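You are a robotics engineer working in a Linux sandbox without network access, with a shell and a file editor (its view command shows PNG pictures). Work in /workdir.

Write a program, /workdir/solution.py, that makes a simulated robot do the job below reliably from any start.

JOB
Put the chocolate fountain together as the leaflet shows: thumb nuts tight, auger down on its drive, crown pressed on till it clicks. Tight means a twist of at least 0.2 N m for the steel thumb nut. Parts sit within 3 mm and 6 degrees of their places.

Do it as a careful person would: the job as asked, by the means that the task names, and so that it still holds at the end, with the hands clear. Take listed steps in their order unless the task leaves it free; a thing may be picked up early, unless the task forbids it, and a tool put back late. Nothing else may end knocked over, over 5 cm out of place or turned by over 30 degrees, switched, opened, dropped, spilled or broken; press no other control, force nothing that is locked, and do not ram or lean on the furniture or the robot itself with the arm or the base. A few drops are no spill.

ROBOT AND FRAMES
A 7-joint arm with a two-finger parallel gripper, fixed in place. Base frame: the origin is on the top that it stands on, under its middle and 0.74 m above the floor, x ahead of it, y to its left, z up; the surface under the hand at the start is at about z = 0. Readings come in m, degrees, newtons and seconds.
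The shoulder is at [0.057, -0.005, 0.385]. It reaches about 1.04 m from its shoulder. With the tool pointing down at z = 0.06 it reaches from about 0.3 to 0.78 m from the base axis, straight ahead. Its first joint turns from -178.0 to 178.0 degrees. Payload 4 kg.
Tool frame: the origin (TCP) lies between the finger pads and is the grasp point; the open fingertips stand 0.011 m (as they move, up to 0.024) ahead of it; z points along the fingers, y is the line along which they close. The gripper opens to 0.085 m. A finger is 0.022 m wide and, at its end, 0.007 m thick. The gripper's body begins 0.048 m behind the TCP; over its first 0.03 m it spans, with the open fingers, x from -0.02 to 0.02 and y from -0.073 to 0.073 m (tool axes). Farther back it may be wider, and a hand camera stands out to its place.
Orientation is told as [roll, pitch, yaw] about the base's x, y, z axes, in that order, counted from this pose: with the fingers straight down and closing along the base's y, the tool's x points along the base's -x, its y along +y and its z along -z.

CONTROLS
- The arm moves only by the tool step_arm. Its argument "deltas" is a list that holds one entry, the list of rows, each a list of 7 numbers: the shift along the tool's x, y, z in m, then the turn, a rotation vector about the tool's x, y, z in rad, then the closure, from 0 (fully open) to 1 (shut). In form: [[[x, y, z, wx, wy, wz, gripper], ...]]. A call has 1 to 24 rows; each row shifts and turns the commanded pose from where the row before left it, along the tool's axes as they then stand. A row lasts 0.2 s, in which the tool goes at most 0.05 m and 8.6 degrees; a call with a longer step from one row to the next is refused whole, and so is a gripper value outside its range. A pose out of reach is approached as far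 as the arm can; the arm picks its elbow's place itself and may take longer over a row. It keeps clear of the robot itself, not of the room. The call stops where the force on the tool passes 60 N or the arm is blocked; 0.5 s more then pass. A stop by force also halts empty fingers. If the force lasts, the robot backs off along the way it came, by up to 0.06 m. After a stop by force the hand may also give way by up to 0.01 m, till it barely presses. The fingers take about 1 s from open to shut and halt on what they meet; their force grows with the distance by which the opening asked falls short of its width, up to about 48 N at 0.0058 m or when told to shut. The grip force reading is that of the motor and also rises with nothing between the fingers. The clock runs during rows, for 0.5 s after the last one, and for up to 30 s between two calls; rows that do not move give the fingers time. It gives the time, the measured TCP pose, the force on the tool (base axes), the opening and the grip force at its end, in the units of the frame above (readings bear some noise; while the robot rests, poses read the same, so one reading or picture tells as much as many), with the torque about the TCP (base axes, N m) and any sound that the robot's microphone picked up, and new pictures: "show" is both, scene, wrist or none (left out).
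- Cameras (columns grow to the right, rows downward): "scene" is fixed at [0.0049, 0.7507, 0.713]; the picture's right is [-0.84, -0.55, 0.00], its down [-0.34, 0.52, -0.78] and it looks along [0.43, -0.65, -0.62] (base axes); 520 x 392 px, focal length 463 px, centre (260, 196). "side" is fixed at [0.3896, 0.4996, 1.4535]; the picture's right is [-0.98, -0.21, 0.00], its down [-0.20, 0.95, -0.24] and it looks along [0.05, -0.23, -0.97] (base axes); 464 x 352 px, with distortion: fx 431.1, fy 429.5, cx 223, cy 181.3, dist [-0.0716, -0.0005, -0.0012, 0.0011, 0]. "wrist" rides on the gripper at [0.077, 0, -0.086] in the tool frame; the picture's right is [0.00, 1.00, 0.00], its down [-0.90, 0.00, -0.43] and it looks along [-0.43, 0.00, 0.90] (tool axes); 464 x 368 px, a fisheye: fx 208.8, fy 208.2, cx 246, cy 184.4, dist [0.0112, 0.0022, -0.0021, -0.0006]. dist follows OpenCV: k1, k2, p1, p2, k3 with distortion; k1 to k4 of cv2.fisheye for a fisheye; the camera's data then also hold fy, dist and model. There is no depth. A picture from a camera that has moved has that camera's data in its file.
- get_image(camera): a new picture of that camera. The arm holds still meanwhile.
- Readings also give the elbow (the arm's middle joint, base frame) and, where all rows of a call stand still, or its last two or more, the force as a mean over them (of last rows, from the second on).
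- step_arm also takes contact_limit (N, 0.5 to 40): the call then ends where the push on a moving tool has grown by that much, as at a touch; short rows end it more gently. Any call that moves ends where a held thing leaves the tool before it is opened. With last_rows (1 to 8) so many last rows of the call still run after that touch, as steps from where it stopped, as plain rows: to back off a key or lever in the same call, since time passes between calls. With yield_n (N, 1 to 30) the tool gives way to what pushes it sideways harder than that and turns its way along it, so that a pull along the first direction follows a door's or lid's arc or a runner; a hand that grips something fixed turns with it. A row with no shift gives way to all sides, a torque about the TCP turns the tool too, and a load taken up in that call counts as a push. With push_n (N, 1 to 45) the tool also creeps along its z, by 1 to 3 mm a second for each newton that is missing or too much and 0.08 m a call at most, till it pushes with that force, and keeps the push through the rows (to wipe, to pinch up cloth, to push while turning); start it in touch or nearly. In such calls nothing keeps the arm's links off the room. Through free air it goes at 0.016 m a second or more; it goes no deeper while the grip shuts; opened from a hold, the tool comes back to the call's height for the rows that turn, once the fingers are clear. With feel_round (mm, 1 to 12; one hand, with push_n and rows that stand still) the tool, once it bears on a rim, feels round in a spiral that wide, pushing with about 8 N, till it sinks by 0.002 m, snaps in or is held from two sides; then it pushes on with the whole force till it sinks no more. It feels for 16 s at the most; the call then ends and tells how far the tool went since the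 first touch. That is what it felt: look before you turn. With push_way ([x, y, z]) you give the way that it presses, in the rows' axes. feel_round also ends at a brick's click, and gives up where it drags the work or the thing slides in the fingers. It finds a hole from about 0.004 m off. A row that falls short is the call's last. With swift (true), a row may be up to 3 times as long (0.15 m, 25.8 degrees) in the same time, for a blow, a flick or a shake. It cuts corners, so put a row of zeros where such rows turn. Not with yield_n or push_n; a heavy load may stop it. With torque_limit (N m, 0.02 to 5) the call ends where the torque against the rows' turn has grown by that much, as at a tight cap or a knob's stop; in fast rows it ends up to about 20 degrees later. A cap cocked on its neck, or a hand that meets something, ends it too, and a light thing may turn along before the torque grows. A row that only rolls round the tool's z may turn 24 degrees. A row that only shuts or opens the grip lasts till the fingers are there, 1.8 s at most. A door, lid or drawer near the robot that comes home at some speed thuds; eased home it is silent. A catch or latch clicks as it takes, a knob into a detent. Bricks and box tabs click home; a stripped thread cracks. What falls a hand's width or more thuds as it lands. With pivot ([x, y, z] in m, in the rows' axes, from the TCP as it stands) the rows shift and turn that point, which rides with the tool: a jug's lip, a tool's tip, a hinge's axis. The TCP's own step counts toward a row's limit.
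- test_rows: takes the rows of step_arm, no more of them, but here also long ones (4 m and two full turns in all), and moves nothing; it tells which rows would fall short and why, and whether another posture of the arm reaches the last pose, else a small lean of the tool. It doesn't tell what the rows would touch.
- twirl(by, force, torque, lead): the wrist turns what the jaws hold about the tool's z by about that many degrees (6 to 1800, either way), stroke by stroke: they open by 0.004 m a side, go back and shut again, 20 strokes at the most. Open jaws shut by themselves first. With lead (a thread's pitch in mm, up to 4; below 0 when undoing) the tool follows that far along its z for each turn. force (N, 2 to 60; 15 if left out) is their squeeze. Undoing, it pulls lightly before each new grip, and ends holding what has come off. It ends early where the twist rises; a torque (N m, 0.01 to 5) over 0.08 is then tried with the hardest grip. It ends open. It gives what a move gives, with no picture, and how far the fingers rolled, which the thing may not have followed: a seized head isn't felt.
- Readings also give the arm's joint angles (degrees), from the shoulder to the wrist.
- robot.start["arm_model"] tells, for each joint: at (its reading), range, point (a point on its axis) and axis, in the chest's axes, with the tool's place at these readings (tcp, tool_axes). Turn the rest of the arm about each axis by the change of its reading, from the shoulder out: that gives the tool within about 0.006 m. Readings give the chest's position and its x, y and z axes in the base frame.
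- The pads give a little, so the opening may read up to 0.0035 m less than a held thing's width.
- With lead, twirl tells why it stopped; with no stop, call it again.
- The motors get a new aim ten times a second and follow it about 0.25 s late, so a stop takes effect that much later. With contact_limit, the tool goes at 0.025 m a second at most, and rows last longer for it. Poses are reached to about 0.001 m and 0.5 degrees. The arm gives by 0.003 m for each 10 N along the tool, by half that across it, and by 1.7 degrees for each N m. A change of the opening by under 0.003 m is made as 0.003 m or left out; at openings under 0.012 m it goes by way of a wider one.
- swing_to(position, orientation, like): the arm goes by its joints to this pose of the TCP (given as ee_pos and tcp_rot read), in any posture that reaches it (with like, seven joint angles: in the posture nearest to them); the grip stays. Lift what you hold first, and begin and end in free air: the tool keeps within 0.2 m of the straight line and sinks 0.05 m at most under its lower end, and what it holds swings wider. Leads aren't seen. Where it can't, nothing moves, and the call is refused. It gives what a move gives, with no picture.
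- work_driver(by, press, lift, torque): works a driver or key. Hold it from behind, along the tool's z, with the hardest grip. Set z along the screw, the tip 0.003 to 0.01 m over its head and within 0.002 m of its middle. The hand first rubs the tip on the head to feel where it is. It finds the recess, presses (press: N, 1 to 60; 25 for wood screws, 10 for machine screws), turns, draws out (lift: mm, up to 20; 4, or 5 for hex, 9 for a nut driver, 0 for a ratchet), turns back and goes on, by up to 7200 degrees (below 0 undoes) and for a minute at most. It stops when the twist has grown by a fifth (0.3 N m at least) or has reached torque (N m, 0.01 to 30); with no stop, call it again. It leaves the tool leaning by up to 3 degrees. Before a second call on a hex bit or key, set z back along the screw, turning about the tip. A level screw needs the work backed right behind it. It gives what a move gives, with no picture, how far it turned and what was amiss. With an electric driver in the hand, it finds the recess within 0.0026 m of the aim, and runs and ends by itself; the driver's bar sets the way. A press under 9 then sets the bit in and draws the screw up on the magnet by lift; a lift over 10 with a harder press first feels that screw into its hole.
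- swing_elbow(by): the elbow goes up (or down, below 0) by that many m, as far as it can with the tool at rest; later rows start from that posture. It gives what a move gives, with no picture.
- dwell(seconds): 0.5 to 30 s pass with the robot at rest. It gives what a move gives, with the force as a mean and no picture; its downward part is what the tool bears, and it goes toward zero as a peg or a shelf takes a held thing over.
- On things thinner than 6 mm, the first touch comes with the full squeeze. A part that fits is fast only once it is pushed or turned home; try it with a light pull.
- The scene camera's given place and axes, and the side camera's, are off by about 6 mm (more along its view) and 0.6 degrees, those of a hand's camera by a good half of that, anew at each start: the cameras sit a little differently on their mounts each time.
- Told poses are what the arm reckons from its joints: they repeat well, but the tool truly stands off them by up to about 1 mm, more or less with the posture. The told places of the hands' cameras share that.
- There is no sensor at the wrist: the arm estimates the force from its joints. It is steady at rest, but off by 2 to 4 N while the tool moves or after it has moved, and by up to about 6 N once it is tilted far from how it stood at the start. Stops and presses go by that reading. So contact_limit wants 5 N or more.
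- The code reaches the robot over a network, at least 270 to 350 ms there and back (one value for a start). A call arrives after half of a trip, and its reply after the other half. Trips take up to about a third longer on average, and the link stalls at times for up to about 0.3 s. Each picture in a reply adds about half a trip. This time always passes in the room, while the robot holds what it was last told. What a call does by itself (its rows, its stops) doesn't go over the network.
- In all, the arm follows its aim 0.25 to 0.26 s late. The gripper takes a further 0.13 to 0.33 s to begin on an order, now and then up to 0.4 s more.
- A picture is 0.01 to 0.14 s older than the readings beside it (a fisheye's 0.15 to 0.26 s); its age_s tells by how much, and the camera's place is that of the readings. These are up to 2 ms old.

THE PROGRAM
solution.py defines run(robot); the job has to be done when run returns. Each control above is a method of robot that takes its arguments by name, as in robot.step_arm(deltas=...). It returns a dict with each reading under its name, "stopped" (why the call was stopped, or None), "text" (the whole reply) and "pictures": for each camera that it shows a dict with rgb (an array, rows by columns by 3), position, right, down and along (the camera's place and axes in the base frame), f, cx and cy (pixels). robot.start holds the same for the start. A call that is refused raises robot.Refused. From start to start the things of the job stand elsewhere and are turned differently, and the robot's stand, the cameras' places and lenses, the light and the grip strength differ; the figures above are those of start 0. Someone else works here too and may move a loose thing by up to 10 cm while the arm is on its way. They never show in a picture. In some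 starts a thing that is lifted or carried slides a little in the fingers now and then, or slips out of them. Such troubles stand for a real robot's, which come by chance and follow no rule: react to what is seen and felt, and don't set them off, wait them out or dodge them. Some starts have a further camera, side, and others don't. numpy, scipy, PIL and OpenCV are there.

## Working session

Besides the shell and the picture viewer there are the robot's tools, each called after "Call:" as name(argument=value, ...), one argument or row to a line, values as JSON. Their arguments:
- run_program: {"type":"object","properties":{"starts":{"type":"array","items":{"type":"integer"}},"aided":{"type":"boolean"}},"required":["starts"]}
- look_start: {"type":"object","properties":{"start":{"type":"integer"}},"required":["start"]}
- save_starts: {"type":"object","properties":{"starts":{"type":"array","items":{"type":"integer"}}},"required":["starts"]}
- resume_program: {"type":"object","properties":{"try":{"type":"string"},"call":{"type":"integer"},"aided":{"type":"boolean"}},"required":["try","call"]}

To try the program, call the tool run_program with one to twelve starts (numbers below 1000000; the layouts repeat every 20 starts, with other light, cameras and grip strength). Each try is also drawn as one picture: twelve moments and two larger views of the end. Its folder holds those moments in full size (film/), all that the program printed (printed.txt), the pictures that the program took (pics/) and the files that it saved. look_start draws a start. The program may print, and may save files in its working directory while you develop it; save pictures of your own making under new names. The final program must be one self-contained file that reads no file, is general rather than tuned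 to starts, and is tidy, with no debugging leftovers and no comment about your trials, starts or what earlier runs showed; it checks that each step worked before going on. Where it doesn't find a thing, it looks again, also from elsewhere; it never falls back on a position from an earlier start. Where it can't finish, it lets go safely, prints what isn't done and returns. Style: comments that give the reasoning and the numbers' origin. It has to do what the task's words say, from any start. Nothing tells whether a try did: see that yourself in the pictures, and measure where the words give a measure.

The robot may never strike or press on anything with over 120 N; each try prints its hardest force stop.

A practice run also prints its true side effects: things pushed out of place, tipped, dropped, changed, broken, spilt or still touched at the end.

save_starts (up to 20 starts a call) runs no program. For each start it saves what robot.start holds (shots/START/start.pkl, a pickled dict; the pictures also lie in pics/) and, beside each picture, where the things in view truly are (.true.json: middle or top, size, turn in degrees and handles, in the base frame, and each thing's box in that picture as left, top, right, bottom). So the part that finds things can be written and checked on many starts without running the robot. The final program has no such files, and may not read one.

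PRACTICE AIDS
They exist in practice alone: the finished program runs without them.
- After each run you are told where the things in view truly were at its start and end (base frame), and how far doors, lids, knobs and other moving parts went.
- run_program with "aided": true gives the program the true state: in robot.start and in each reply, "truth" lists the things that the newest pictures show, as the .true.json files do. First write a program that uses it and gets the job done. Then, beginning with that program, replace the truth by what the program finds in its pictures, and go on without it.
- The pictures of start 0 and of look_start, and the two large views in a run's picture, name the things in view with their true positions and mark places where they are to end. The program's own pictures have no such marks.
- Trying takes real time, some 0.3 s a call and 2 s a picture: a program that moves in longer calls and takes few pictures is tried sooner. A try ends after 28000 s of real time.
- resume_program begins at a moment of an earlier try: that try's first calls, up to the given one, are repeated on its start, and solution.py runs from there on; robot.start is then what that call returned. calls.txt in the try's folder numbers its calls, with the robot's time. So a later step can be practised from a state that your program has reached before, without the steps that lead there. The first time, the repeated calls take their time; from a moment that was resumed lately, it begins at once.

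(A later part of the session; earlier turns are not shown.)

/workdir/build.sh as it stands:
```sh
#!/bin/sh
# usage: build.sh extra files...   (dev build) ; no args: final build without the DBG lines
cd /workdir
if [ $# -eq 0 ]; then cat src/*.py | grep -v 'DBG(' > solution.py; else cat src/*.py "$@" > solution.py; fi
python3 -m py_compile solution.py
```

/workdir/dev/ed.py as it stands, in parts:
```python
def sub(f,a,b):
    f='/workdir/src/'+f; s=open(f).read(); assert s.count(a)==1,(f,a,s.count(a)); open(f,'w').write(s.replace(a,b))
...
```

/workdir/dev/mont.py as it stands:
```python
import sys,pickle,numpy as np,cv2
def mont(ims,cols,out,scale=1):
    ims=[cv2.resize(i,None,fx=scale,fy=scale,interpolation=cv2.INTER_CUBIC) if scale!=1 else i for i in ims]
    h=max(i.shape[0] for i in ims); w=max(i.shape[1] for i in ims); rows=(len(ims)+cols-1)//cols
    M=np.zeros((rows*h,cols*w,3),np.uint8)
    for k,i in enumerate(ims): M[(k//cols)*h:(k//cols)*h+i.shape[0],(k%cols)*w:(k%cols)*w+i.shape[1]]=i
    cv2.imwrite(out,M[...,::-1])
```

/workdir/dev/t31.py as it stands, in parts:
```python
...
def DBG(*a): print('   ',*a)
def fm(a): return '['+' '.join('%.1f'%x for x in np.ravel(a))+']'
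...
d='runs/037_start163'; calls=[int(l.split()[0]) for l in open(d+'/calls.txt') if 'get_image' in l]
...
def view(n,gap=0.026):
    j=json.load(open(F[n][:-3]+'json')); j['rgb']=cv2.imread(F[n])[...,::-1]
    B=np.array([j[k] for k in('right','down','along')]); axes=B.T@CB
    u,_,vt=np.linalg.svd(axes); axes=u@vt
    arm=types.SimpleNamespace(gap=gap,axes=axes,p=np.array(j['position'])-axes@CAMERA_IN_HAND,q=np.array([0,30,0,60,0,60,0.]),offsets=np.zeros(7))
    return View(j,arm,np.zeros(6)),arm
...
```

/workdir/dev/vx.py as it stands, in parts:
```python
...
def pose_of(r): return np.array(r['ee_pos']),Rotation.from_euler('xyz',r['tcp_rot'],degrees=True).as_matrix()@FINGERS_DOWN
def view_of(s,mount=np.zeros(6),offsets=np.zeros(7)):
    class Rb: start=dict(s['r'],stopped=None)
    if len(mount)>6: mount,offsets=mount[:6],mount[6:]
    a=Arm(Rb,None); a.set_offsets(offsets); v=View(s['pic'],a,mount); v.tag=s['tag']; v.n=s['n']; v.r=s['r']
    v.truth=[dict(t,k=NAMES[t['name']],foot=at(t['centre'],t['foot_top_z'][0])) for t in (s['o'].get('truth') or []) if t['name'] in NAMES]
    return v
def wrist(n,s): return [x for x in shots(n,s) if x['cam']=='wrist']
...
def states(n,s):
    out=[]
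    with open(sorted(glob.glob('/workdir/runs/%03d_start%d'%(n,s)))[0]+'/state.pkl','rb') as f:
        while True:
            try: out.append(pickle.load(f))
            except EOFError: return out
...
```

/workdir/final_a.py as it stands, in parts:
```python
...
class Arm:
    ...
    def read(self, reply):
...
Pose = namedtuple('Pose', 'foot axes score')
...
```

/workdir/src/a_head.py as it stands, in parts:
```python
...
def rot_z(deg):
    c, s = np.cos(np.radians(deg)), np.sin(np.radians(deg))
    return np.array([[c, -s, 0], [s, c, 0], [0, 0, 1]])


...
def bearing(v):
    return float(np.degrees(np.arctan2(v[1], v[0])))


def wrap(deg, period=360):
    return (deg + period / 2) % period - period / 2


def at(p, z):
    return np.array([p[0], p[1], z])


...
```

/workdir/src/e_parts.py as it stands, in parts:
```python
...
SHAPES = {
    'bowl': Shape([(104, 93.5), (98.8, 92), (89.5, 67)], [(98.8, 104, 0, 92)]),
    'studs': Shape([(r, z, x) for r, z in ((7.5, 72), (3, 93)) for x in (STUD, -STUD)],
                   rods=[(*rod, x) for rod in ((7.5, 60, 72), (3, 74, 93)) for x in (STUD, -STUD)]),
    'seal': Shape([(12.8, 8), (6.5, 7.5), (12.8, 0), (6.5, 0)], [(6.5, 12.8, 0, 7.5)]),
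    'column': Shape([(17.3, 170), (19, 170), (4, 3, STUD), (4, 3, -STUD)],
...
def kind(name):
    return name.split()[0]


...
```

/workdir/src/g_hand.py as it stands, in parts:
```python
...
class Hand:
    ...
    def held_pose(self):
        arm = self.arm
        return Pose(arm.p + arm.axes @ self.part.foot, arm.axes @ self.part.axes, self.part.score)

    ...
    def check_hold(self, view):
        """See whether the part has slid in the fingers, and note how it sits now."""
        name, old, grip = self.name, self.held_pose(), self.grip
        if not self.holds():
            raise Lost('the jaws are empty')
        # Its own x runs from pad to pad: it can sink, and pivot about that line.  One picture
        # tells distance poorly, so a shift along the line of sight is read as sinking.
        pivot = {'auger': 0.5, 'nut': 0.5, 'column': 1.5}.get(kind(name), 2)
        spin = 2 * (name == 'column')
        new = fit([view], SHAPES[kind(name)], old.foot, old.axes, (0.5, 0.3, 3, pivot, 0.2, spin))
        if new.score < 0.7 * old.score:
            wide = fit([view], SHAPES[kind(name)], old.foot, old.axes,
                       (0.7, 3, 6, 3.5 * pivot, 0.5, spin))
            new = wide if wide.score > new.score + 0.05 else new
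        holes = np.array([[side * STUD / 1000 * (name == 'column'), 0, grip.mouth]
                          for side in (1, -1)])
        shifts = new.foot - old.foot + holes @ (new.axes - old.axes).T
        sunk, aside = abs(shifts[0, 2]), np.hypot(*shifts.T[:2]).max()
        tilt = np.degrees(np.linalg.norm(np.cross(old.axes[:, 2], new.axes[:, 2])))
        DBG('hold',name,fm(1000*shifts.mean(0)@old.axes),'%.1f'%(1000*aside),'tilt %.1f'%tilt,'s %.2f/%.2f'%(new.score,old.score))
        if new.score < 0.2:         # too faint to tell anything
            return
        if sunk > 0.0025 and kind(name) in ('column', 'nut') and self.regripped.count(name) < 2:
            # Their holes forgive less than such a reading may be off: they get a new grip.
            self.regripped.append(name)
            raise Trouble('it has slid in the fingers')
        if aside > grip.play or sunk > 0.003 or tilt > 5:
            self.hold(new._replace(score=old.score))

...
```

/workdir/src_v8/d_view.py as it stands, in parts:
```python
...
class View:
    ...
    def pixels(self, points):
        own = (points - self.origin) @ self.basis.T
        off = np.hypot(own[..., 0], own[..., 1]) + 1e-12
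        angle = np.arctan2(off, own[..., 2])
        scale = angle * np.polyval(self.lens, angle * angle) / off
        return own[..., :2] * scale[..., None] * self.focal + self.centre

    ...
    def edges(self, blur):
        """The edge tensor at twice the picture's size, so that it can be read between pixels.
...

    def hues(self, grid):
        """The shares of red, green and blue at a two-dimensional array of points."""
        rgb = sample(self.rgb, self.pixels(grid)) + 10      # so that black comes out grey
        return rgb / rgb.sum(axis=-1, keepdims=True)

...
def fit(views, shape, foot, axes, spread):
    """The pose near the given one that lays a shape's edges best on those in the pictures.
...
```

View /workdir/v/a.png

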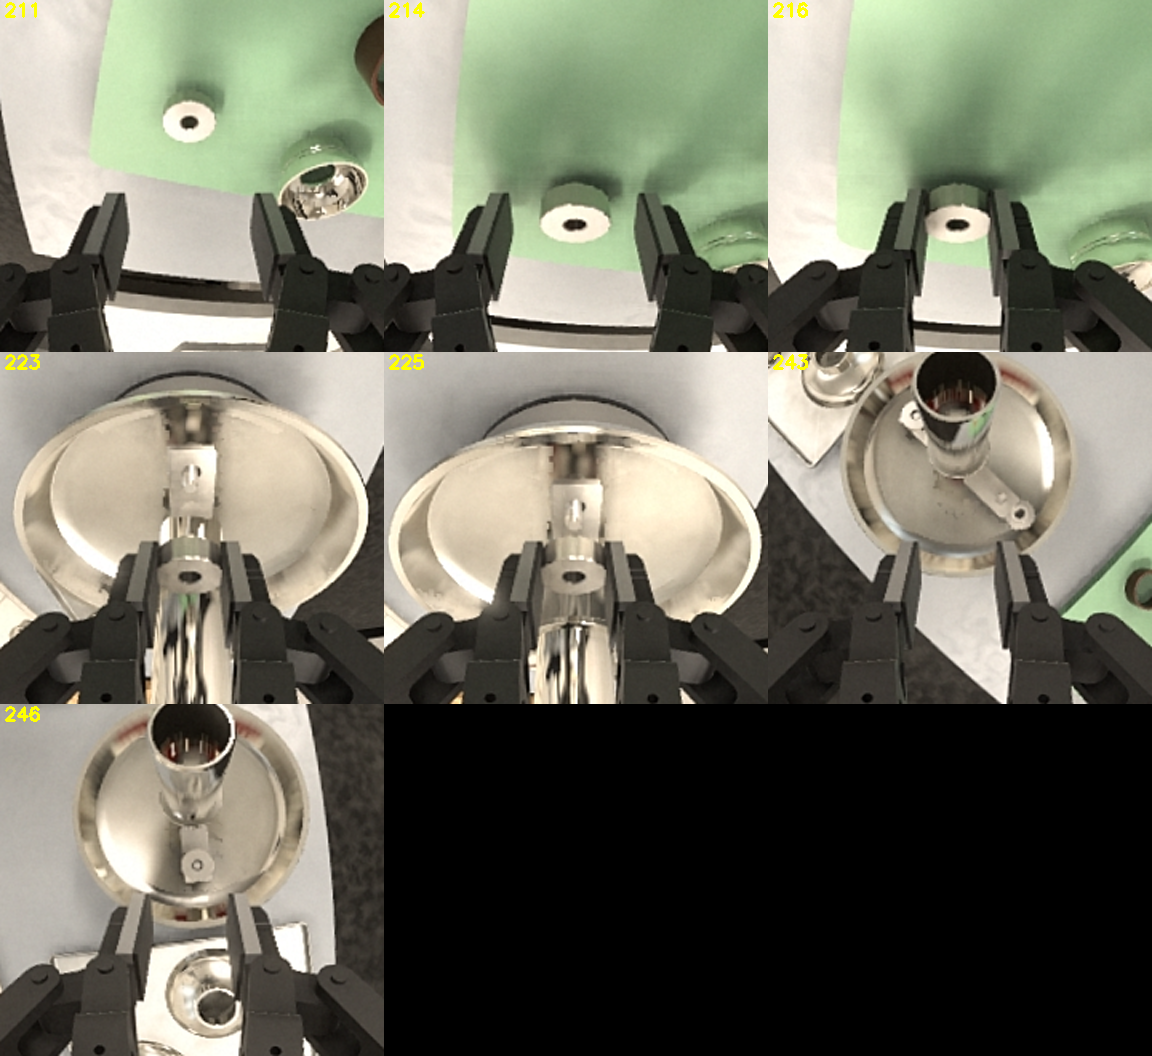

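```bash
cd /workdir; cat > dev/t32.py <<'E'
import glob,re,numpy as np,collections
n=collections.Counter()
for f in sorted(glob.glob('runs/0[23]*/dbg.txt')):
    if int(f[5:8])<29 or int(f[5:8]) in (33,): continue
    L=open(f).read().splitlines()
    for i,l in enumerate(L):
        m=re.match(r'(\d+) hold (\D+?(?: \d)?) \[(.*?)\] ([\d.]+) tilt ([\d.]+) s (\S+)/(\S+)',l)
        if not m: continue
        k=m[2].split()[0]; n[k]+=1
        v=np.array(m[3].split(),float); aside=float(m[4]); tilt=float(m[5]); s=float(m[6])
        play=dict(seal=2,column=.8,nut=1,auger=2,large=1.2,middle=1.2,small=1.2,sleeve=1.2,crown=1.5)[k]
        if s>=0.2 and (aside>play*1.5 or abs(v[2])>2.5 or tilt>5):
            nxt=[x for x in L[i+1:i+8] if ' enter ' in x or 'TROUBLE' in x][:1]
            print(f[5:-8],l[:80],'|',nxt[0][:60] if nxt else '')
print(n)
E
python3 dev/t32.py
```

```text
029_start101 373 hold auger [-0.3 0.5 3.1] 0.6 tilt 0.4 s 0.46/0.30 | 375 enter auger [0.0 0.0] stop 228.2 [-0.1 1.1 -0.2]
029_start101 503 hold small [-0.8 -0.4 -3.4] 0.9 tilt 3.3 s 0.39/0.33 | 507 enter small [0.0 0.0] stop 203.8 [2.4 2.6 -1.6]
029_start101 505 hold small [-0.1 0.0 2.7] 0.1 tilt 1.3 s 0.47/0.33 | 507 enter small [0.0 0.0] stop 203.8 [2.4 2.6 -1.6]
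029_start103 132 hold column [-0.4 0.2 -2.3] 3.7 tilt 0.1 s 0.50/0.53 | 136 enter column [0.0 0.0] stop 78.6 [-0.6 -0.1 -2.8]
029_start103 477 hold small [-0.6 0.0 4.7] 0.6 tilt 2.7 s 0.35/0.39 | 481 enter small [0.0 0.0] stop 203.8 [2.0 0.3 -0.2]
029_start105 74 hold column [-0.9 -0.1 0.5] 1.3 tilt 0.3 s 0.47/0.49 | 78 enter column [0.0 0.0] stop 78.9 [1.8 -0.9 -2.5]
029_start105 356 hold middle [-0.7 -0.9 -2.8] 1.2 tilt 2.0 s 0.42/0.39 | 360 enter middle [0.0 0.0] stop 203.3 [0.3 0.0 -1.6]
029_start105 400 hold small [-0.4 -0.1 5.9] 0.4 tilt 0.9 s 0.37/0.29 | 402 enter small [0.0 0.0] stop 204.0 [2.0 -1.0 -0.9]
029_start109 365 hold large [-0.2 -0.5 -2.6] 0.5 tilt 0.7 s 0.46/0.41 | 367 enter large [0.0 0.0] stop 204.0 [3.7 0.2 -3.8]
029_start109 405 hold middle [-0.1 -0.2 -3.0] 0.2 tilt 2.6 s 0.32/0.39 | 409 enter middle [0.0 0.0] stop 203.7 [1.9 -1.7 -3.1]
029_start109 407 hold middle [-0.9 -0.1 -6.2] 0.9 tilt 3.8 s 0.38/0.39 | 409 enter middle [0.0 0.0] stop 203.7 [1.9 -1.7 -3.1]
029_start109 447 hold small [-0.8 0.6 5.9] 1.0 tilt 2.7 s 0.33/0.29 | 451 enter small [0.0 0.0] stop 204.6 [-1.5 -2.7 -0.2]
029_start115 540 hold small [-0.6 0.2 5.0] 0.7 tilt 3.3 s 0.40/0.36 | 542 enter small [0.0 0.0] stop 204.4 [-0.6 2.9 0.9]
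031_start116 72 hold column [-0.2 -0.1 -0.4] 2.6 tilt 0.1 s 0.45/0.49 | 76 enter column [0.0 0.0] stop 78.9 [1.1 -3.5 -0.3]
031_start116 297 hold auger [-0.4 0.3 3.3] 0.5 tilt 0.3 s 0.48/0.45 | 299 enter auger [0.0 0.0] stop 227.5 [0.3 -0.8 -0.7]
031_start116 405 hold small [-0.5 -0.3 4.0] 0.6 tilt 2.6 s 0.32/0.27 | 409 enter small [0.0 0.0] stop 204.4 [-1.8 4.3 2.1]
031_start117 94 hold column [-0.5 -0.6 1.2] 1.6 tilt 0.5 s 0.46/0.49 | 98 enter column [0.0 0.0] stop 79.2 [-1.2 0.1 -1.6]
031_start117 417 hold middle [0.1 -0.9 -3.3] 0.9 tilt 2.3 s 0.43/0.37 | 421 enter middle [0.0 0.0] stop 204.8 [4.1 1.5 -0.4]
031_start117 461 hold small [-0.8 -0.4 4.3] 0.9 tilt 1.9 s 0.38/0.32 | 463 enter small [0.0 0.0] stop 204.2 [-1.0 1.1 -1.7]
031_start118 302 hold auger [0.5 -1.2 3.0] 1.4 tilt 0.6 s 0.44/0.40 | 306 enter auger [0.0 0.0] stop 227.9 [-0.8 -0.5 0.6]
031_start118 304 hold auger [0.4 -1.4 3.3] 1.4 tilt 0.7 s 0.42/0.40 | 306 enter auger [0.0 0.0] stop 227.9 [-0.8 -0.5 0.6]
031_start118 328 hold large [-0.4 0.4 -3.8] 0.5 tilt 2.4 s 0.42/0.43 | 332 enter large [0.0 0.0] stop 203.6 [0.2 -1.7 -0.5]
031_start122 76 hold column [0.4 -0.8 -0.1] 1.4 tilt 0.6 s 0.46/0.54 | 80 enter column [0.0 0.0] stop 79.0 [-0.5 0.5 -2.1]
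031_start122 371 hold large [-0.3 -0.5 -2.9] 0.6 tilt 0.8 s 0.46/0.39 | 375 enter large [0.0 0.0] stop 204.0 [1.1 -1.3 -0.6]
031_start122 373 hold large [0.1 -0.5 -2.7] 0.5 tilt 1.0 s 0.42/0.39 | 375 enter large [0.0 0.0] stop 204.0 [1.1 -1.3 -0.6]
031_start122 392 hold sleeve 1 [-0.2 -0.2 -2.6] 0.3 tilt 1.4 s 0.53/0.45 | 396 enter sleeve 1 [0.0 0.0] stop 229.1 [1.2 -4.2 0.5]
031_start122 415 hold middle [-0.6 -0.4 -2.8] 0.7 tilt 1.7 s 0.47/0.41 | 417 enter middle [0.0 0.0] stop 204.3 [0.2 -4.0 0.0]
031_start122 459 hold small [0.4 -0.2 5.1] 0.4 tilt 2.4 s 0.43/0.38 | 461 enter small [0.0 0.0] stop 204.1 [0.6 -2.9 1.6]
031_start135 428 hold middle [0.1 -0.5 -2.6] 0.5 tilt 2.2 s 0.42/0.40 | 430 enter middle [0.0 0.0] stop 203.9 [-0.4 -0.7 -0.2]
031_start135 468 hold small [-0.9 0.1 5.7] 0.9 tilt 1.1 s 0.33/0.31 | 472 enter small [0.0 0.0] stop 204.0 [-2.9 1.5 0.5]
031_start135 470 hold small [-0.4 0.7 -5.0] 0.7 tilt 1.6 s 0.37/0.31 | 472 enter small [0.0 0.0] stop 204.0 [-2.9 1.5 0.5]
032_start121 500 hold small [-0.7 0.3 5.1] 0.7 tilt 1.9 s 0.36/0.30 | 504 enter small [0.0 0.0] stop 204.4 [0.1 -0.3 3.4]
032_start124 184 hold nut 2 [0.4 4.1 -2.8] 4.1 tilt 0.2 s 0.43/0.59 | 184 TROUBLE it has slid in the fingers
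032_start124 321 hold auger [0.5 -0.3 -7.1] 0.6 tilt 0.3 s 0.51/0.49 | 325 enter auger [0.0 0.0] stop 228.2 [-2.1 2.6 -1.5]
032_start124 434 hold small [0.4 -0.0 5.6] 0.4 tilt 2.4 s 0.37/0.29 | 436 enter small [0.0 0.0] stop 204.1 [-1.2 1.3 -0.9]
032_start126 76 hold column [1.3 -0.2 -2.7] 3.4 tilt 0.0 s 0.51/0.56 | 76 TROUBLE it has slid in the fingers
032_start126 319 hold auger [-0.2 -0.5 3.1] 0.6 tilt 0.4 s 0.43/0.44 | 321 enter auger [0.0 0.0] stop 227.4 [-2.0 -0.8 -0.4]
032_start126 388 hold middle [-0.3 -0.6 -2.8] 0.6 tilt 2.5 s 0.42/0.42 | 390 enter middle [0.0 0.0] stop 203.8 [-2.3 -2.2 -4.2]
032_start127 77 hold column [-0.4 0.6 -0.9] 1.3 tilt 0.5 s 0.47/0.53 | 79 enter column [0.0 0.0] stop 86.9 [0.3 -0.9 -0.5]
032_start127 307 hold auger [-0.2 -1.4 3.4] 1.4 tilt 0.7 s 0.41/0.45 | 309 enter auger [0.0 0.0] stop 227.6 [0.9 -0.1 0.5]
032_start127 376 hold middle [-0.7 0.3 -2.8] 0.8 tilt 1.9 s 0.47/0.45 | 378 enter middle [0.0 0.0] stop 204.1 [3.2 -0.1 -0.7]
032_start127 416 hold small [0.4 0.6 5.6] 0.7 tilt 1.6 s 0.37/0.36 | 420 enter small [0.0 0.0] stop 204.4 [3.2 -0.2 -0.5]
032_start128 414 hold small [-0.6 0.0 4.8] 0.6 tilt 1.3 s 0.33/0.29 | 418 enter small [0.0 0.0] stop 204.2 [-1.0 1.4 -1.3]
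032_start130 72 hold column [0.1 -0.9 -0.6] 1.5 tilt 0.7 s 0.52/0.54 | 76 enter column [0.0 0.0] stop 79.1 [-0.2 -0.4 -2.7]
032_start130 346 hold auger [-0.1 -1.2 2.9] 1.2 tilt 0.6 s 0.39/0.37 | 350 enter auger [0.0 0.0] stop 227.7 [-0.8 0.1 -0.3]
032_start130 348 hold auger [-0.2 -0.8 3.5] 0.8 tilt 0.4 s 0.41/0.37 | 350 enter auger [0.0 0.0] stop 227.7 [-0.8 0.1 -0.3]
032_start131 74 hold column [0.3 -1.0 0.6] 2.3 tilt 0.8 s 0.43/0.49 | 76 enter column [0.0 0.0] stop 78.9 [-1.0 -0.4 -4.7]
032_start131 355 hold middle [0.2 0.0 -2.6] 0.2 tilt 0.3 s 0.43/0.39 | 359 enter middle [0.0 0.0] stop 204.3 [-0.2 0.3 -2.0]
032_start132 75 hold column [-0.3 -0.4 0.7] 1.3 tilt 0.3 s 0.41/0.48 | 77 enter column [0.0 0.0] stop 79.3 [0.0 -1.6 -1.6]
032_start132 399 hold small [-0.2 0.2 -3.3] 0.3 tilt 4.0 s 0.37/0.31 | 403 enter small [0.0 0.0] stop 204.5 [3.2 0.6 -2.7]
032_start133 78 hold column [-1.1 -0.6 -0.8] 1.3 tilt 0.4 s 0.43/0.48 | 80 enter column [0.0 0.0] stop 88.3 [-0.1 0.1 0.0]
032_start133 83 hold column [0.4 1.0 -0.4] 3.8 tilt 0.7 s 0.41/0.48 | 85 enter column [1.4 0.8] stop 87.7 [-0.6 -0.1 -1.0]
032_start133 311 hold auger [0.5 -0.6 2.7] 0.7 tilt 0.3 s 0.32/0.44 | 313 enter auger [0.0 0.0] stop 228.1 [0.4 0.8 1.9]
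032_start133 377 hold middle [-0.1 -0.4 -2.6] 0.4 tilt 2.0 s 0.43/0.43 | 379 enter middle [0.0 0.0] stop 204.2 [1.6 0.8 0.4]
032_start133 440 hold crown [-0.6 0.5 -3.7] 0.8 tilt 1.4 s 0.30/0.39 | 444 enter crown [0.0 0.0] stop 234.5 [-4.1 0.9 5.3]
032_start137 74 hold column [0.1 -0.5 -1.6] 3.1 tilt 0.4 s 0.42/0.48 | 78 enter column [0.0 0.0] stop 87.1 [0.0 1.2 -0.6]
032_start137 76 hold column [0.1 0.5 -0.1] 1.5 tilt 0.4 s 0.42/0.48 | 78 enter column [0.0 0.0] stop 87.1 [0.0 1.2 -0.6]
032_start137 81 hold column [-0.5 1.1 0.0] 1.3 tilt 0.6 s 0.39/0.48 | 83 enter column [1.4 0.8] stop 87.6 [-1.1 2.4 -1.2]
032_start137 423 hold small [-0.3 0.2 -2.9] 0.4 tilt 0.6 s 0.35/0.29 | 427 enter small [0.0 0.0] stop 203.7 [-0.3 -1.5 1.6]
032_start138 74 hold column [0.6 -0.8 -0.0] 1.4 tilt 0.5 s 0.46/0.53 | 78 enter column [0.0 0.0] stop 79.0 [-0.5 0.0 -0.9]
032_start138 365 hold middle [-0.5 -0.9 -2.7] 1.0 tilt 2.0 s 0.42/0.44 | 367 enter middle [0.0 0.0] stop 205.1 [0.2 3.5 3.3]
032_start138 405 hold small [-0.6 -0.1 -2.6] 0.7 tilt 3.8 s 0.36/0.33 | 409 enter small [0.0 0.0] stop 204.6 [3.0 4.1 2.3]
034_start200 127 hold nut 1 [0.1 -5.3 -7.3] 5.3 tilt 0.6 s 0.41/0.51 | 127 TROUBLE it has slid in the fingers
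034_start222 75 hold column [0.3 -0.3 -0.9] 3.4 tilt 0.2 s 0.44/0.52 | 79 enter column [0.0 0.0] stop 78.7 [-0.8 0.4 -1.4]
034_start222 433 hold large [-0.9 -0.6 -3.1] 1.1 tilt 0.8 s 0.41/0.36 | 437 enter large [0.0 0.0] stop 204.5 [-1.1 0.8 2.7]
034_start222 475 hold middle [0.1 -0.9 -2.9] 0.8 tilt 2.1 s 0.39/0.38 | 479 enter middle [0.0 0.0] stop 204.2 [0.7 1.6 0.1]
034_start222 477 hold middle [0.2 -0.7 -3.1] 0.7 tilt 2.3 s 0.39/0.38 | 479 enter middle [0.0 0.0] stop 204.2 [0.7 1.6 0.1]
034_start224 130 hold column [0.5 -0.9 -0.1] 1.3 tilt 0.6 s 0.37/0.50 | 132 enter column [0.0 0.0] stop 78.7 [-1.2 -1.1 -0.3]
034_start224 467 hold auger [0.1 2.0 -4.5] 2.0 tilt 0.7 s 0.35/0.47 | 471 enter auger [0.0 0.0] stop 227.9 [-1.7 -0.8 0.9]
034_start224 498 hold large [-0.6 -0.5 -2.7] 0.8 tilt 1.5 s 0.44/0.42 | 502 enter large [0.0 0.0] stop 204.3 [0.6 0.3 0.9]
034_start231 97 hold column [0.6 0.6 0.2] 1.8 tilt 0.5 s 0.45/0.51 | 101 enter column [0.0 0.0] stop 79.1 [-0.3 -1.4 -0.6]
034_start231 99 hold column [-0.1 -0.6 -0.2] 2.0 tilt 0.4 s 0.47/0.51 | 101 enter column [0.0 0.0] stop 79.1 [-0.3 -1.4 -0.6]
034_start231 508 hold small [-0.2 -0.1 -2.6] 0.2 tilt 3.7 s 0.36/0.36 | 512 enter small [0.0 0.0] stop 204.7 [1.4 -1.7 2.2]
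034_start233 510 hold small [-0.5 -0.1 5.9] 0.5 tilt 1.1 s 0.39/0.37 | 514 enter small [0.0 0.0] stop 203.4 [-2.0 1.4 4.7]
034_start233 512 hold small [0.4 0.3 -3.8] 0.5 tilt 1.1 s 0.42/0.37 | 514 enter small [0.0 0.0] stop 203.4 [-2.0 1.4 4.7]
034_start238 74 hold column [0.8 -0.8 1.5] 1.4 tilt 0.4 s 0.48/0.51 | 78 enter column [0.0 0.0] stop 79.1 [1.0 -0.6 -2.1]
034_start239 466 hold large [-0.1 0.1 -2.8] 0.2 tilt 1.8 s 0.49/0.40 | 470 enter large [0.0 0.0] stop 204.0 [0.3 -1.8 -1.7]
034_start239 468 hold large [-0.3 -0.0 -3.8] 0.3 tilt 1.8 s 0.46/0.40 | 470 enter large [0.0 0.0] stop 204.0 [0.3 -1.8 -1.7]
034_start239 552 hold sleeve 2 [0.1 -0.4 -3.4] 0.4 tilt 2.8 s 0.46/0.43 | 556 enter sleeve 2 [0.0 0.0] stop 228.7 [-0.4 -0.2 -0.6]
034_start239 614 hold small [-0.1 -0.0 4.5] 0.0 tilt 1.4 s 0.35/0.33 | 618 enter small [0.0 0.0] stop 203.7 [3.2 0.7 -0.9]
035_start140 72 hold column [0.6 -0.9 -0.6] 1.3 tilt 0.6 s 0.48/0.53 | 76 enter column [0.0 0.0] stop 79.2 [-0.6 0.6 -1.2]
035_start140 428 hold small [-0.9 -0.0 5.7] 0.9 tilt 1.3 s 0.38/0.38 | 432 enter small [0.0 0.0] stop 204.3 [1.8 -1.9 -0.9]
035_start142 76 hold column [0.3 -1.3 -0.1] 2.4 tilt 0.9 s 0.42/0.49 | 80 enter column [0.0 0.0] stop 79.0 [-0.7 -0.8 -0.8]
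035_start142 78 hold column [-1.0 0.5 1.6] 1.3 tilt 0.5 s 0.42/0.49 | 80 enter column [0.0 0.0] stop 79.0 [-0.7 -0.8 -0.8]
035_start142 368 hold large [-0.8 -0.7 -2.6] 1.0 tilt 1.1 s 0.45/0.41 | 372 enter large [0.0 0.0] stop 204.1 [-3.0 1.2 -3.0]
035_start142 410 hold middle [-0.7 -0.8 -2.6] 1.1 tilt 2.3 s 0.39/0.38 | 414 enter middle [0.0 0.0] stop 203.4 [-4.3 -0.1 -1.3]
035_start142 412 hold middle [-0.7 -0.9 -2.9] 1.2 tilt 2.3 s 0.40/0.38 | 414 enter middle [0.0 0.0] stop 203.4 [-4.3 -0.1 -1.3]
035_start142 455 hold small [-0.6 0.0 5.3] 0.6 tilt 2.3 s 0.36/0.37 | 459 enter small [0.0 0.0] stop 204.0 [3.7 -3.8 0.5]
035_start144 73 hold column [-0.3 -1.1 0.4] 1.5 tilt 0.6 s 0.42/0.53 | 77 enter column [0.0 0.0] stop 78.8 [-0.7 -0.1 -2.0]
035_start144 435 hold small [-0.1 -0.1 6.3] 0.2 tilt 1.1 s 0.37/0.29 | 437 enter small [0.0 0.0] stop 204.5 [-0.9 -1.2 -0.1]
035_start147 424 hold middle [-0.1 0.4 -3.7] 0.4 tilt 2.5 s 0.38/0.36 | 428 enter middle [0.0 0.0] stop 203.9 [-1.2 1.5 2.5]
035_start148 509 hold small [-1.0 0.5 4.9] 1.2 tilt 2.1 s 0.42/0.28 | 511 enter small [0.0 0.0] stop 204.6 [-0.1 1.3 1.0]
035_start150 74 hold column [-0.0 -1.5 -0.4] 2.5 tilt 1.1 s 0.48/0.54 | 78 enter column [0.0 0.0] stop 78.8 [1.0 -0.3 -0.5]
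035_start150 508 hold small [-0.9 0.0 -3.9] 0.9 tilt 3.6 s 0.38/0.31 | 512 enter small [0.0 0.0] stop 204.0 [-2.4 -3.1 2.2]
035_start150 510 hold small [0.1 0.1 3.9] 0.1 tilt 0.3 s 0.46/0.31 | 512 enter small [0.0 0.0] stop 204.0 [-2.4 -3.1 2.2]
035_start151 96 hold column [-0.5 -1.4 -0.4] 2.2 tilt 1.0 s 0.41/0.46 | 98 enter column [0.0 0.0] stop 79.0 [0.5 1.3 -3.1]
035_start151 471 hold small [-0.2 -0.2 5.9] 0.3 tilt 0.4 s 0.36/0.28 | 475 enter small [0.0 0.0] stop 204.7 [-0.4 0.0 0.1]
035_start153 76 hold column [1.1 -0.6 1.1] 1.4 tilt 0.4 s 0.45/0.44 | 80 enter column [0.0 0.0] stop 79.4 [-2.1 -0.2 -4.1]
035_start153 392 hold middle [-0.0 -0.4 -2.6] 0.4 tilt 2.1 s 0.42/0.43 | 396 enter middle [0.0 0.0] stop 204.7 [0.6 3.5 -1.5]
035_start155 106 hold column [0.5 -0.5 -2.1] 3.3 tilt 0.5 s 0.44/0.44 | 110 enter column [0.0 0.0] stop 86.9 [-0.3 0.9 -3.8]
035_start155 108 hold column [-0.5 1.0 0.1] 1.8 tilt 0.9 s 0.42/0.44 | 110 enter column [0.0 0.0] stop 86.9 [-0.3 0.9 -3.8]
035_start155 479 hold middle [-0.9 -0.6 -3.1] 1.1 tilt 2.0 s 0.43/0.41 | 483 enter middle [0.0 0.0] stop 203.5 [-1.8 1.3 -0.8]
035_start155 521 hold small [-0.9 -0.3 4.8] 1.0 tilt 1.2 s 0.40/0.34 | 525 enter small [0.0 0.0] stop 204.1 [-1.0 1.7 -1.6]
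035_start157 77 hold column [0.6 -0.7 -0.8] 1.4 tilt 0.6 s 0.45/0.44 | 81 enter column [0.0 0.0] stop 78.8 [0.3 -1.2 -1.4]
035_start157 426 hold small [-0.1 0.2 7.2] 0.2 tilt 1.0 s 0.36/0.30 | 430 enter small [0.0 0.0] stop 204.8 [1.9 1.3 0.0]
035_start157 428 hold small [0.6 0.3 -4.3] 0.6 tilt 0.9 s 0.38/0.30 | 430 enter small [0.0 0.0] stop 204.8 [1.9 1.3 0.0]
035_start158 73 hold column [0.1 -0.9 -0.2] 1.7 tilt 0.8 s 0.47/0.56 | 77 enter column [0.0 0.0] stop 78.2 [0.4 0.9 -0.1]
035_start158 409 hold small [-0.4 0.1 6.6] 0.5 tilt 1.3 s 0.42/0.30 | 411 enter small [0.0 0.0] stop 203.6 [-0.6 -0.2 0.0]
036_start143 76 hold column [-0.3 -1.1 0.3] 2.2 tilt 0.8 s 0.43/0.55 | 78 enter column [0.0 0.0] stop 87.8 [-0.5 -0.4 -0.8]
036_start143 86 hold column [0.2 1.3 0.6] 3.3 tilt 1.0 s 0.44/0.55 | 88 enter column [-1.4 -0.8] stop 88.4 [0.0 -0.1 0.4]
036_start143 401 hold middle [-0.7 0.5 -2.7] 0.9 tilt 1.8 s 0.50/0.40 | 405 enter middle [0.0 0.0] stop 203.6 [0.1 -1.8 0.4]
036_start143 403 hold middle [-0.2 0.4 -2.9] 0.4 tilt 1.9 s 0.47/0.40 | 405 enter middle [0.0 0.0] stop 203.6 [0.1 -1.8 0.4]
036_start143 444 hold small [-1.0 -0.3 -2.9] 1.0 tilt 0.1 s 0.34/0.39 | 448 enter small [0.0 0.0] stop 204.0 [-1.0 -0.4 0.8]
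036_start145 119 hold column [1.6 -0.7 -0.2] 1.8 tilt 0.6 s 0.46/0.50 | 123 enter column [0.0 0.0] stop 79.0 [2.1 2.5 -0.8]
036_start149 410 hold small [-0.5 -0.1 -7.3] 0.5 tilt 0.9 s 0.36/0.32 | 412 enter small [0.0 0.0] stop 204.4 [-1.6 -3.1 2.4]
036_start152 82 hold column [0.5 0.9 -0.1] 1.6 tilt 0.5 s 0.42/0.51 | 84 enter column [1.4 0.8] stop 78.6 [-0.3 -1.0 -3.3]
036_start152 340 hold large [-0.3 0.4 -2.6] 0.5 tilt 0.9 s 0.42/0.50 | 344 enter large [0.0 0.0] stop 203.9 [1.0 -3.0 -0.7]
036_start152 342 hold large [-0.4 0.8 -2.9] 0.9 tilt 1.7 s 0.40/0.50 | 344 enter large [0.0 0.0] stop 203.9 [1.0 -3.0 -0.7]
036_start152 387 hold middle [-0.0 0.9 -2.8] 0.9 tilt 2.4 s 0.44/0.39 | 389 enter middle [0.0 0.0] stop 204.7 [0.4 -0.4 0.4]
036_start152 429 hold small [0.9 0.1 6.3] 0.9 tilt 1.1 s 0.36/0.32 | 433 enter small [0.0 0.0] stop 204.4 [-1.5 -2.4 2.0]
036_start154 74 hold column [0.2 -0.8 -0.5] 1.9 tilt 0.7 s 0.42/0.52 | 78 enter column [0.0 0.0] stop 78.8 [-0.8 0.3 -2.7]
036_start154 76 hold column [-0.5 0.9 0.6] 2.1 tilt 0.5 s 0.44/0.52 | 78 enter column [0.0 0.0] stop 78.8 [-0.8 0.3 -2.7]
036_start154 294 hold auger [-0.3 -0.1 3.4] 0.3 tilt 0.1 s 0.45/0.45 | 296 enter auger [0.0 0.0] stop 227.7 [0.1 1.1 -1.7]
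036_start154 360 hold middle [-0.1 -0.3 -2.6] 0.3 tilt 1.8 s 0.41/0.41 | 364 enter middle [0.0 0.0] stop 204.4 [-3.3 -0.9 -1.3]
036_start154 362 hold middle [-0.4 -0.2 -2.9] 0.4 tilt 1.9 s 0.42/0.41 | 364 enter middle [0.0 0.0] stop 204.4 [-3.3 -0.9 -1.3]
036_start161 486 hold small [-0.5 -0.3 6.2] 0.6 tilt 1.2 s 0.39/0.31 | 488 enter small [0.0 0.0] stop 204.6 [1.5 0.2 2.0]
036_start181 441 hold middle [-0.4 -0.5 -2.8] 0.6 tilt 1.8 s 0.41/0.37 | 445 enter middle [0.0 0.0] stop 204.0 [2.1 1.2 -2.9]
036_start181 485 hold small [-0.2 -0.5 5.8] 0.5 tilt 2.2 s 0.39/0.24 | 487 enter small [0.0 0.0] stop 204.1 [-0.4 0.8 -0.5]
036_start241 440 hold middle [0.2 -0.7 -3.0] 0.7 tilt 2.0 s 0.42/0.38 | 444 enter middle [0.0 0.0] stop 203.4 [0.7 0.4 -0.5]
036_start261 484 hold middle [-0.1 -0.3 -3.0] 0.3 tilt 2.5 s 0.44/0.42 | 488 enter middle [0.0 0.0] stop 203.4 [-2.4 -0.1 3.1]
036_start261 528 hold small [-0.9 0.0 5.9] 0.9 tilt 1.1 s 0.37/0.32 | 532 enter small [0.0 0.0] stop 203.5 [-1.7 1.9 2.1]
036_start261 530 hold small [-0.1 0.4 -5.5] 0.4 tilt 1.7 s 0.40/0.32 | 532 enter small [0.0 0.0] stop 203.5 [-1.7 1.9 2.1]
036_start281 400 hold large [-0.4 -0.3 -2.6] 0.4 tilt 0.4 s 0.47/0.45 | 404 enter large [0.0 0.0] stop 203.3 [1.8 -1.0 -2.6]
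036_start281 445 hold middle [0.7 -0.3 -2.6] 0.7 tilt 1.8 s 0.45/0.42 | 447 enter middle [0.0 0.0] stop 204.0 [1.5 -0.4 -1.5]
036_start281 485 hold small [0.2 0.0 -6.5] 0.2 tilt 0.2 s 0.35/0.32 | 489 enter small [0.0 0.0] stop 204.0 [0.5 -1.3 -0.7]
036_start301 533 hold small [-1.0 -0.1 6.6] 1.0 tilt 1.3 s 0.40/0.29 | 535 enter small [0.0 0.0] stop 204.3 [-2.7 0.0 1.7]
Counter({'nut': 236, 'sleeve': 208, 'column': 140, 'seal': 121, 'large': 106, 'auger': 104, 'middle': 104, 'small': 102, 'crown': 98})
```

```bash
cd /workdir && cat > dev/e1.py <<'E'
exec(open('/workdir/dev/ed.py').read())
sub('src/g_hand.py','''        new = fit([view], SHAPES[kind(name)], old.foot, old.axes, (0.5, 0.3, 3, pivot, 0.2, spin))
        if new.score < 0.7 * old.score:
            wide = fit([view], SHAPES[kind(name)], old.foot, old.axes,
                       (0.7, 3, 6, 3.5 * pivot, 0.5, spin))
            new = wide if wide.score > new.score + 0.05 else new
''','''        new = fit([view], shape, old.foot, old.axes, (0.5, 0.3, 3, pivot, 0.2, spin))
        if new.score < 0.7 * old.score:
            # A freer fit can drift along that line, so it has to lie elsewhere in the picture.
            wide = fit([view], shape, old.foot, old.axes, (0.7, 3, 6, 3.5 * pivot, 0.5, spin))
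            DBG('wide',name,fm(1000*(wide.foot-old.foot)@old.axes),'%.2f %.2f px %.1f'%(wide.score,new.score,view.pixels_apart(shape,wide,new)))
            if wide.score > new.score + 0.05 and view.pixels_apart(shape, wide, new) > 2:
                new = wide
''')
sub('src/g_hand.py','''        name, old, grip = self.name, self.held_pose(), self.grip
''','''        name, old, grip, shape = self.name, self.held_pose(), self.grip, SHAPES[kind(self.name)]
''')
sub('src/g_hand.py','''        if sunk > 0.0025 and kind(name) in ('column', 'nut') and self.regripped.count(name) < 2:
''','''        if (kind(name) in ('column', 'nut') and np.linalg.norm(new.foot - old.foot) > 0.0025
                and self.regripped.count(name) < 2):
''')
sub('src/d_view.py','''    def hues(self, grid):''','''    def pixels_apart(self, shape, first, second):
        """How far a shape's edges at one pose lie from those at another, on average."""
        a, b = (self.pixels(pose.foot + shape.edges[:, :3] @ pose.axes.T) for pose in (first, second))
        return np.linalg.norm(a - b, axis=1).mean()

    def hues(self, grid):''')
E
cat dev/ed.py; python3 dev/e1.py && cat >> dev/t31.py <<'E'
        n_=fit([v],SHAPES['nut'],old.foot,old.axes,(0.5,0.3,3,0.5,0.2,0)); print('    px',v.pixels_apart(SHAPES['nut'],new,n_))
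E
python3 dev/t31.py | grep -E "px|===|tcp"; cat dev/rl.py; cat dev/vx.py | head -60
```

```text
def sub(f,a,b):
    f='/workdir/src/'+f; s=open(f).read(); assert s.count(a)==1,(f,a,s.count(a)); open(f,'w').write(s.replace(a,b))
def cut(f,a,b,new):
    f='/workdir/src/'+f; s=open(f).read(); i=s.index(a); j=s.index(b,i) if b else len(s); open(f,'w').write(s[:i]+new+s[j:])
===== 90
96 tcp [525.6 141.7 151.8] foot [521.0 147.5 122.9]
98 tcp [525.9 141.5 130.3] foot [521.3 147.3 101.4]
===== 216
223 tcp [441.4 220.9 151.0] foot [446.3 214.4 122.6]
225 tcp [439.0 224.0 131.7] foot [443.2 218.0 103.1]
import pickle,glob,cv2,numpy as np,os
def rundir(n=None,s=None):
    if n is None: return sorted(glob.glob('/workdir/runs/*'))[-1]
    return sorted(glob.glob('/workdir/runs/%03d_start%s'%(int(n),'*' if s is None else s)))[0]
def load(n=None,s=None,pics=True):
    out=[]
    with open(rundir(n,s)+'/log.pkl','rb') as f:
        while True:
            try: e=pickle.load(f)
            except EOFError: break
            if pics:
                for p in e[3]['pictures'].values(): p['rgb']=cv2.imdecode(p.pop('png'),1)
            out.append(e)
    return out
def shots(n=None,s=None):
    out=[];last=None
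    for e in load(n,s):
        if 'ee_pos' in e[3]: last=e[3]
        for c,p in e[3]['pictures'].items(): out.append(dict(n=e[0],tag=e[4],pic=p,o=e[3],cam=c,r=last))
    return out
import sys,glob,pickle,json,os; sys.path.insert(0,'/workdir/dev')
for f in sorted(glob.glob('/workdir/src/*.py')): exec(compile(open(f).read(),f,'exec'))
from rl import shots,load
from mont import mont
NAMES={'shaft seal':'seal','fountain column':'column','fountain auger':'auger','large fountain tier':'large','middle fountain tier':'middle','small fountain tier':'small','spacer sleeve':'sleeve','fountain crown':'crown','steel thumb nut':'nut','chocolate fountain base':'bowl','fountain leaflet':'leaflet','fountain tray':'tray','fountain parts board':'board'}
def pose_of(r): return np.array(r['ee_pos']),Rotation.from_euler('xyz',r['tcp_rot'],degrees=True).as_matrix()@FINGERS_DOWN
def view_of(s,mount=np.zeros(6),offsets=np.zeros(7)):
    class Rb: start=dict(s['r'],stopped=None)
    if len(mount)>6: mount,offsets=mount[:6],mount[6:]
    a=Arm(Rb,None); a.set_offsets(offsets); v=View(s['pic'],a,mount); v.tag=s['tag']; v.n=s['n']; v.r=s['r']
    v.truth=[dict(t,k=NAMES[t['name']],foot=at(t['centre'],t['foot_top_z'][0])) for t in (s['o'].get('truth') or []) if t['name'] in NAMES]
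    return v
def wrist(n,s): return [x for x in shots(n,s) if x['cam']=='wrist']
def crop(v,pt,half,scale,wires=(),text=''):
    c=v.pixels(np.array(pt)); M=np.array([[scale,0,half*scale-scale*c[0]],[0,scale,half*scale-scale*c[1]]])
    im=cv2.warpAffine(np.clip(v.rgb,0,255).astype(np.uint8),M,(int(2*half*scale),)*2,flags=cv2.INTER_CUBIC)
    for P,col in wires:
        for u in v.pixels(P)@M[:,:2].T+M[:,2]: cv2.circle(im,(int(round(u[0]*16)),int(round(u[1]*16))),14,col,-1,cv2.LINE_AA,4)
    cv2.putText(im,text,(3,14),0,0.45,(255,255,0),1); return im
def drawn(v,wire,body,P):
    W=P.foot+wire[:,:3]@P.axes.T
    return W[v.shows(W)&unhidden(wire,body,(v.origin-P.foot)@P.axes)]
def drawn(v,shape,P):
    W=P.foot+shape.wire((v.origin-P.foot)@P.axes)[:,:3]@P.axes.T
    return W[v.shows(W)]
MOUNTS=pickle.load(open('/workdir/dev/mounts2.pkl','rb'))
def fm(a): return '['+' '.join('%5.1f'%x for x in np.ravel(a))+']'
def states(n,s):
    out=[]
    with open(sorted(glob.glob('/workdir/runs/%03d_start%d'%(n,s)))[0]+'/state.pkl','rb') as f:
        while True:
            try: out.append(pickle.load(f))
            except EOFError: return out
def DBG(*a): passTraceback (most recent call last):
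  File "/workdir/dev/e1.py", line 2, in <module>
    sub('src/g_hand.py','''        new = fit([view], SHAPES[kind(name)], old.foot, old.axes, (0.5, 0.3, 3, pivot, 0.2, spin))
    ~~~^^^^^^^^^^^^^^^^^^^^^^^^^^^^^^^^^^^^^^^^^^^^^^^^^^^^^^^^^^^^^^^^^^^^^^^^^^^^^^^^^^^^^^^^^^^^^^^^^^^^^^^^^^^^^^^^^^^^^^
            if new.score < 0.7 * old.score:
            ^^^^^^^^^^^^^^^^^^^^^^^^^^^^^^^
    ...<9 lines>...
                    new = wide
                    ^^^^^^^^^^
    ''')
    ^^^^
  File "<string>", line 2, in sub
FileNotFoundError: [Errno 2] No such file or directory: '/workdir/src/src/g_hand.py'
```

```bash
cd /workdir && sed -i "s#'src/#'#" dev/e1.py && python3 dev/e1.py && cat >> dev/t31.py <<'E'
        n_=fit([v],SHAPES['nut'],old.foot,old.axes,(0.5,0.3,3,0.5,0.2,0)); print('    px',v.pixels_apart(SHAPES['nut'],new,n_))
E
python3 dev/t31.py | grep -E "px|===|tcp"
cat > dev/t33.py <<'E'
# all logged in-hand nut pictures: narrow vs wide fit
exec(open('/workdir/dev/vx.py').read())
import re
for d in sorted(glob.glob('/workdir/runs/03[2456]_*')):
    n,s=int(d.split('/')[-1][:3]),int(d.split('start')[1])
    L=open(d+'/dbg.txt').read().splitlines()
    holds=[(int(l.split()[0]),l) for l in L if re.match(r'\d+ hold nut',l)]
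    if not holds: continue
    S={x['n']:x for x in wrist(n,s)}; st=states(n,s); mount=st[0][3]
    ref=None
    for k,l in holds:
        # reference: last picture with shut jaws low over the board
        rs=[m for m in S if m<k and S[m]['r']['finger_gap']<0.03 and S[m]['r']['ee_pos'][2]<0.07]
        if not rs: continue
        if not ref or ref[0]!=max(rs):
            v=view_of(S[max(rs)],mount); p,a=pose_of(v.r); g=at(p+0.018*a[:,2],0.02)
            if p[2]<0.04: g[2]=0
            r=fit([v],SHAPES['nut'],g,rot_z(wrap(bearing(a[:,1]),180)),(1.5,1.5,0,0,0,0)); ref=(max(rs),Pose((r.foot-p)@a,a.T@r.axes,r.score))
        v=view_of(S[k],mount); p,a=pose_of(v.r); part=ref[1]; old=Pose(p+a@part.foot,a@part.axes,part.score); sh=SHAPES['nut']
        new=fit([v],sh,old.foot,old.axes,(0.5,0.3,3,0.5,0.2,0)); wide=fit([v],sh,old.foot,old.axes,(0.7,3,6,1.75,0.5,0))
        print(n,s,k,'ref %.2f new %.2f wide %.2f'%(old.score,new.score,wide.score),fm(1000*(wide.foot-old.foot)@old.axes),'px %.2f'%v.pixels_apart(sh,wide,new),flush=True)
E
python3 dev/t33.py > /tmp/t33.txt; wc -l /tmp/t33.txt; awk '{print $NF}' /tmp/t33.txt | sort -n | awk '{a[NR]=$1} END{print a[int(NR*.5)],a[int(NR*.9)],a[int(NR*.97)]}'; sort -k 100 /tmp/t33.txt | awk '$NF>1.1 || $9-$7>0.04'
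```

```text
===== 90
96 tcp [525.6 141.7 151.8] foot [521.0 147.5 122.9]
    px 0.3296531369575626
98 tcp [525.9 141.5 130.3] foot [521.3 147.3 101.4]
    px 0.2716424180126996
===== 216
223 tcp [441.4 220.9 151.0] foot [446.3 214.4 122.6]
    px 0.49827326799470484
225 tcp [439.0 224.0 131.7] foot [443.2 218.0 103.1]
    px 0.35784020267188077
187 /tmp/t33.txt
0.23 0.48 0.56
32 121 279 ref 0.57 new 0.47 wide 0.51 [ -0.2   3.0  -1.5] px 0.41
32 124 184 ref 0.60 new 0.38 wide 0.43 [  0.4   4.2  -2.9] px 0.56
34 200 127 ref 0.49 new 0.32 wide 0.39 [ -0.4  -4.7  -6.9] px 0.64
34 200 187 ref 0.58 new 0.36 wide 0.42 [ -1.1  -4.3  -2.3] px 0.65
34 200 189 ref 0.58 new 0.41 wide 0.46 [ -0.8  -3.4  -1.3] px 0.47
35 147 108 ref 0.50 new 0.35 wide 0.40 [ -0.6  -3.5  -2.5] px 0.65
35 147 110 ref 0.50 new 0.42 wide 0.46 [ -1.0  -2.4  -1.5] px 0.48
35 147 115 ref 0.50 new 0.41 wide 0.45 [ -0.9  -1.6  -1.2] px 0.36
35 147 120 ref 0.50 new 0.39 wide 0.44 [ -0.8  -2.4  -1.4] px 0.50
35 147 222 ref 0.52 new 0.36 wide 0.40 [ -0.0   3.1  -1.8] px 0.48
35 150 229 ref 0.55 new 0.62 wide 0.68 [ -0.0   3.2  -0.8] px 0.51
35 150 231 ref 0.55 new 0.58 wide 0.62 [  0.1   2.2  -0.4] px 0.42
35 155 138 ref 0.49 new 0.36 wide 0.42 [  0.1  -2.7  -0.9] px 0.35
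35 155 140 ref 0.49 new 0.41 wide 0.47 [  0.2  -3.1  -1.8] px 0.40
35 155 254 ref 0.58 new 0.44 wide 0.49 [ -0.2   3.1  -2.1] px 0.46
35 157 213 ref 0.43 new 0.39 wide 0.44 [  1.2  -3.6  -2.3] px 0.58
36 146 95 ref 0.62 new 0.47 wide 0.54 [  0.2   3.9  -1.6] px 0.63
36 146 97 ref 0.62 new 0.45 wide 0.50 [  0.3   3.5  -2.0] px 0.54
36 154 96 ref 0.51 new 0.36 wide 0.41 [ -0.4  -3.3  -1.2] px 0.47
36 154 98 ref 0.51 new 0.47 wide 0.52 [ -0.7  -2.5  -1.2] px 0.47
```

```bash
cd /workdir && cat > dev/e2.py <<'E'
exec(open('/workdir/dev/ed.py').read())
sub('d_view.py','''    def pixels_apart(self, shape, first, second):
        """How far a shape's edges at one pose lie from those at another, on average."""
        a, b = (self.pixels(pose.foot + shape.edges[:, :3] @ pose.axes.T) for pose in (first, second))
''','''    def pixels_apart(self, shape, *poses):
        """How far a shape's edges at one pose lie from those at another, on average."""
        a, b = (self.pixels(pose.foot + shape.edges[:, :3] @ pose.axes.T) for pose in poses)
''')
sub('g_hand.py','''            # A freer fit can drift along that line, so it has to lie elsewhere in the picture.
''','''            # A freer fit can drift along that line by 4 mm, which moves the edges by under a
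            # pixel: it counts only if it lies elsewhere in the picture.
''')
E
python3 dev/e2.py && ./build.sh && awk 'length>100' solution.py; python3 dev/unused.py; cp solution.py final_b.py; sed -n '/def check_hold/,/def pose_for/p' solution.py; ./build.sh dev/hook.py dev/r.py; df -h /workdir | tail -1
```

```text
undefined set()
    def check_hold(self, view):
        """See whether the part has slid in the fingers, and note how it sits now."""
        name, old, grip, shape = self.name, self.held_pose(), self.grip, SHAPES[kind(self.name)]
        if not self.holds():
            raise Lost('the jaws are empty')
        # Its own x runs from pad to pad: it can sink, and pivot about that line.  One picture
        # tells distance poorly, so a shift along the line of sight is read as sinking.
        pivot = {'auger': 0.5, 'nut': 0.5, 'column': 1.5}.get(kind(name), 2)
        spin = 2 * (name == 'column')
        new = fit([view], shape, old.foot, old.axes, (0.5, 0.3, 3, pivot, 0.2, spin))
        if new.score < 0.7 * old.score:
            # A freer fit can drift along that line by 4 mm, which moves the edges by under a
            # pixel: it counts only if it lies elsewhere in the picture.
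            wide = fit([view], shape, old.foot, old.axes, (0.7, 3, 6, 3.5 * pivot, 0.5, spin))
            if wide.score > new.score + 0.05 and view.pixels_apart(shape, wide, new) > 2:
                new = wide
        holes = np.array([[side * STUD / 1000 * (name == 'column'), 0, grip.mouth]
                          for side in (1, -1)])
        shifts = new.foot - old.foot + holes @ (new.axes - old.axes).T
        sunk, aside = abs(shifts[0, 2]), np.hypot(*shifts.T[:2]).max()
        tilt = np.degrees(np.linalg.norm(np.cross(old.axes[:, 2], new.axes[:, 2])))
        if new.score < 0.2:         # too faint to tell anything
            return
        if (kind(name) in ('column', 'nut') and np.linalg.norm(new.foot - old.foot) > 0.0025
                and self.regripped.count(name) < 2):
            # Their holes forgive less than such a reading may be off: they get a new grip.
            self.regripped.append(name)
            raise Trouble('it has slid in the fingers')
        if aside > grip.play or sunk > 0.003 or tilt > 5:
            self.hold(new._replace(score=old.score))

    def pose_for(self, foot, yaw=None):
/dev/vda        252G  9.1G   73G  12% /
```

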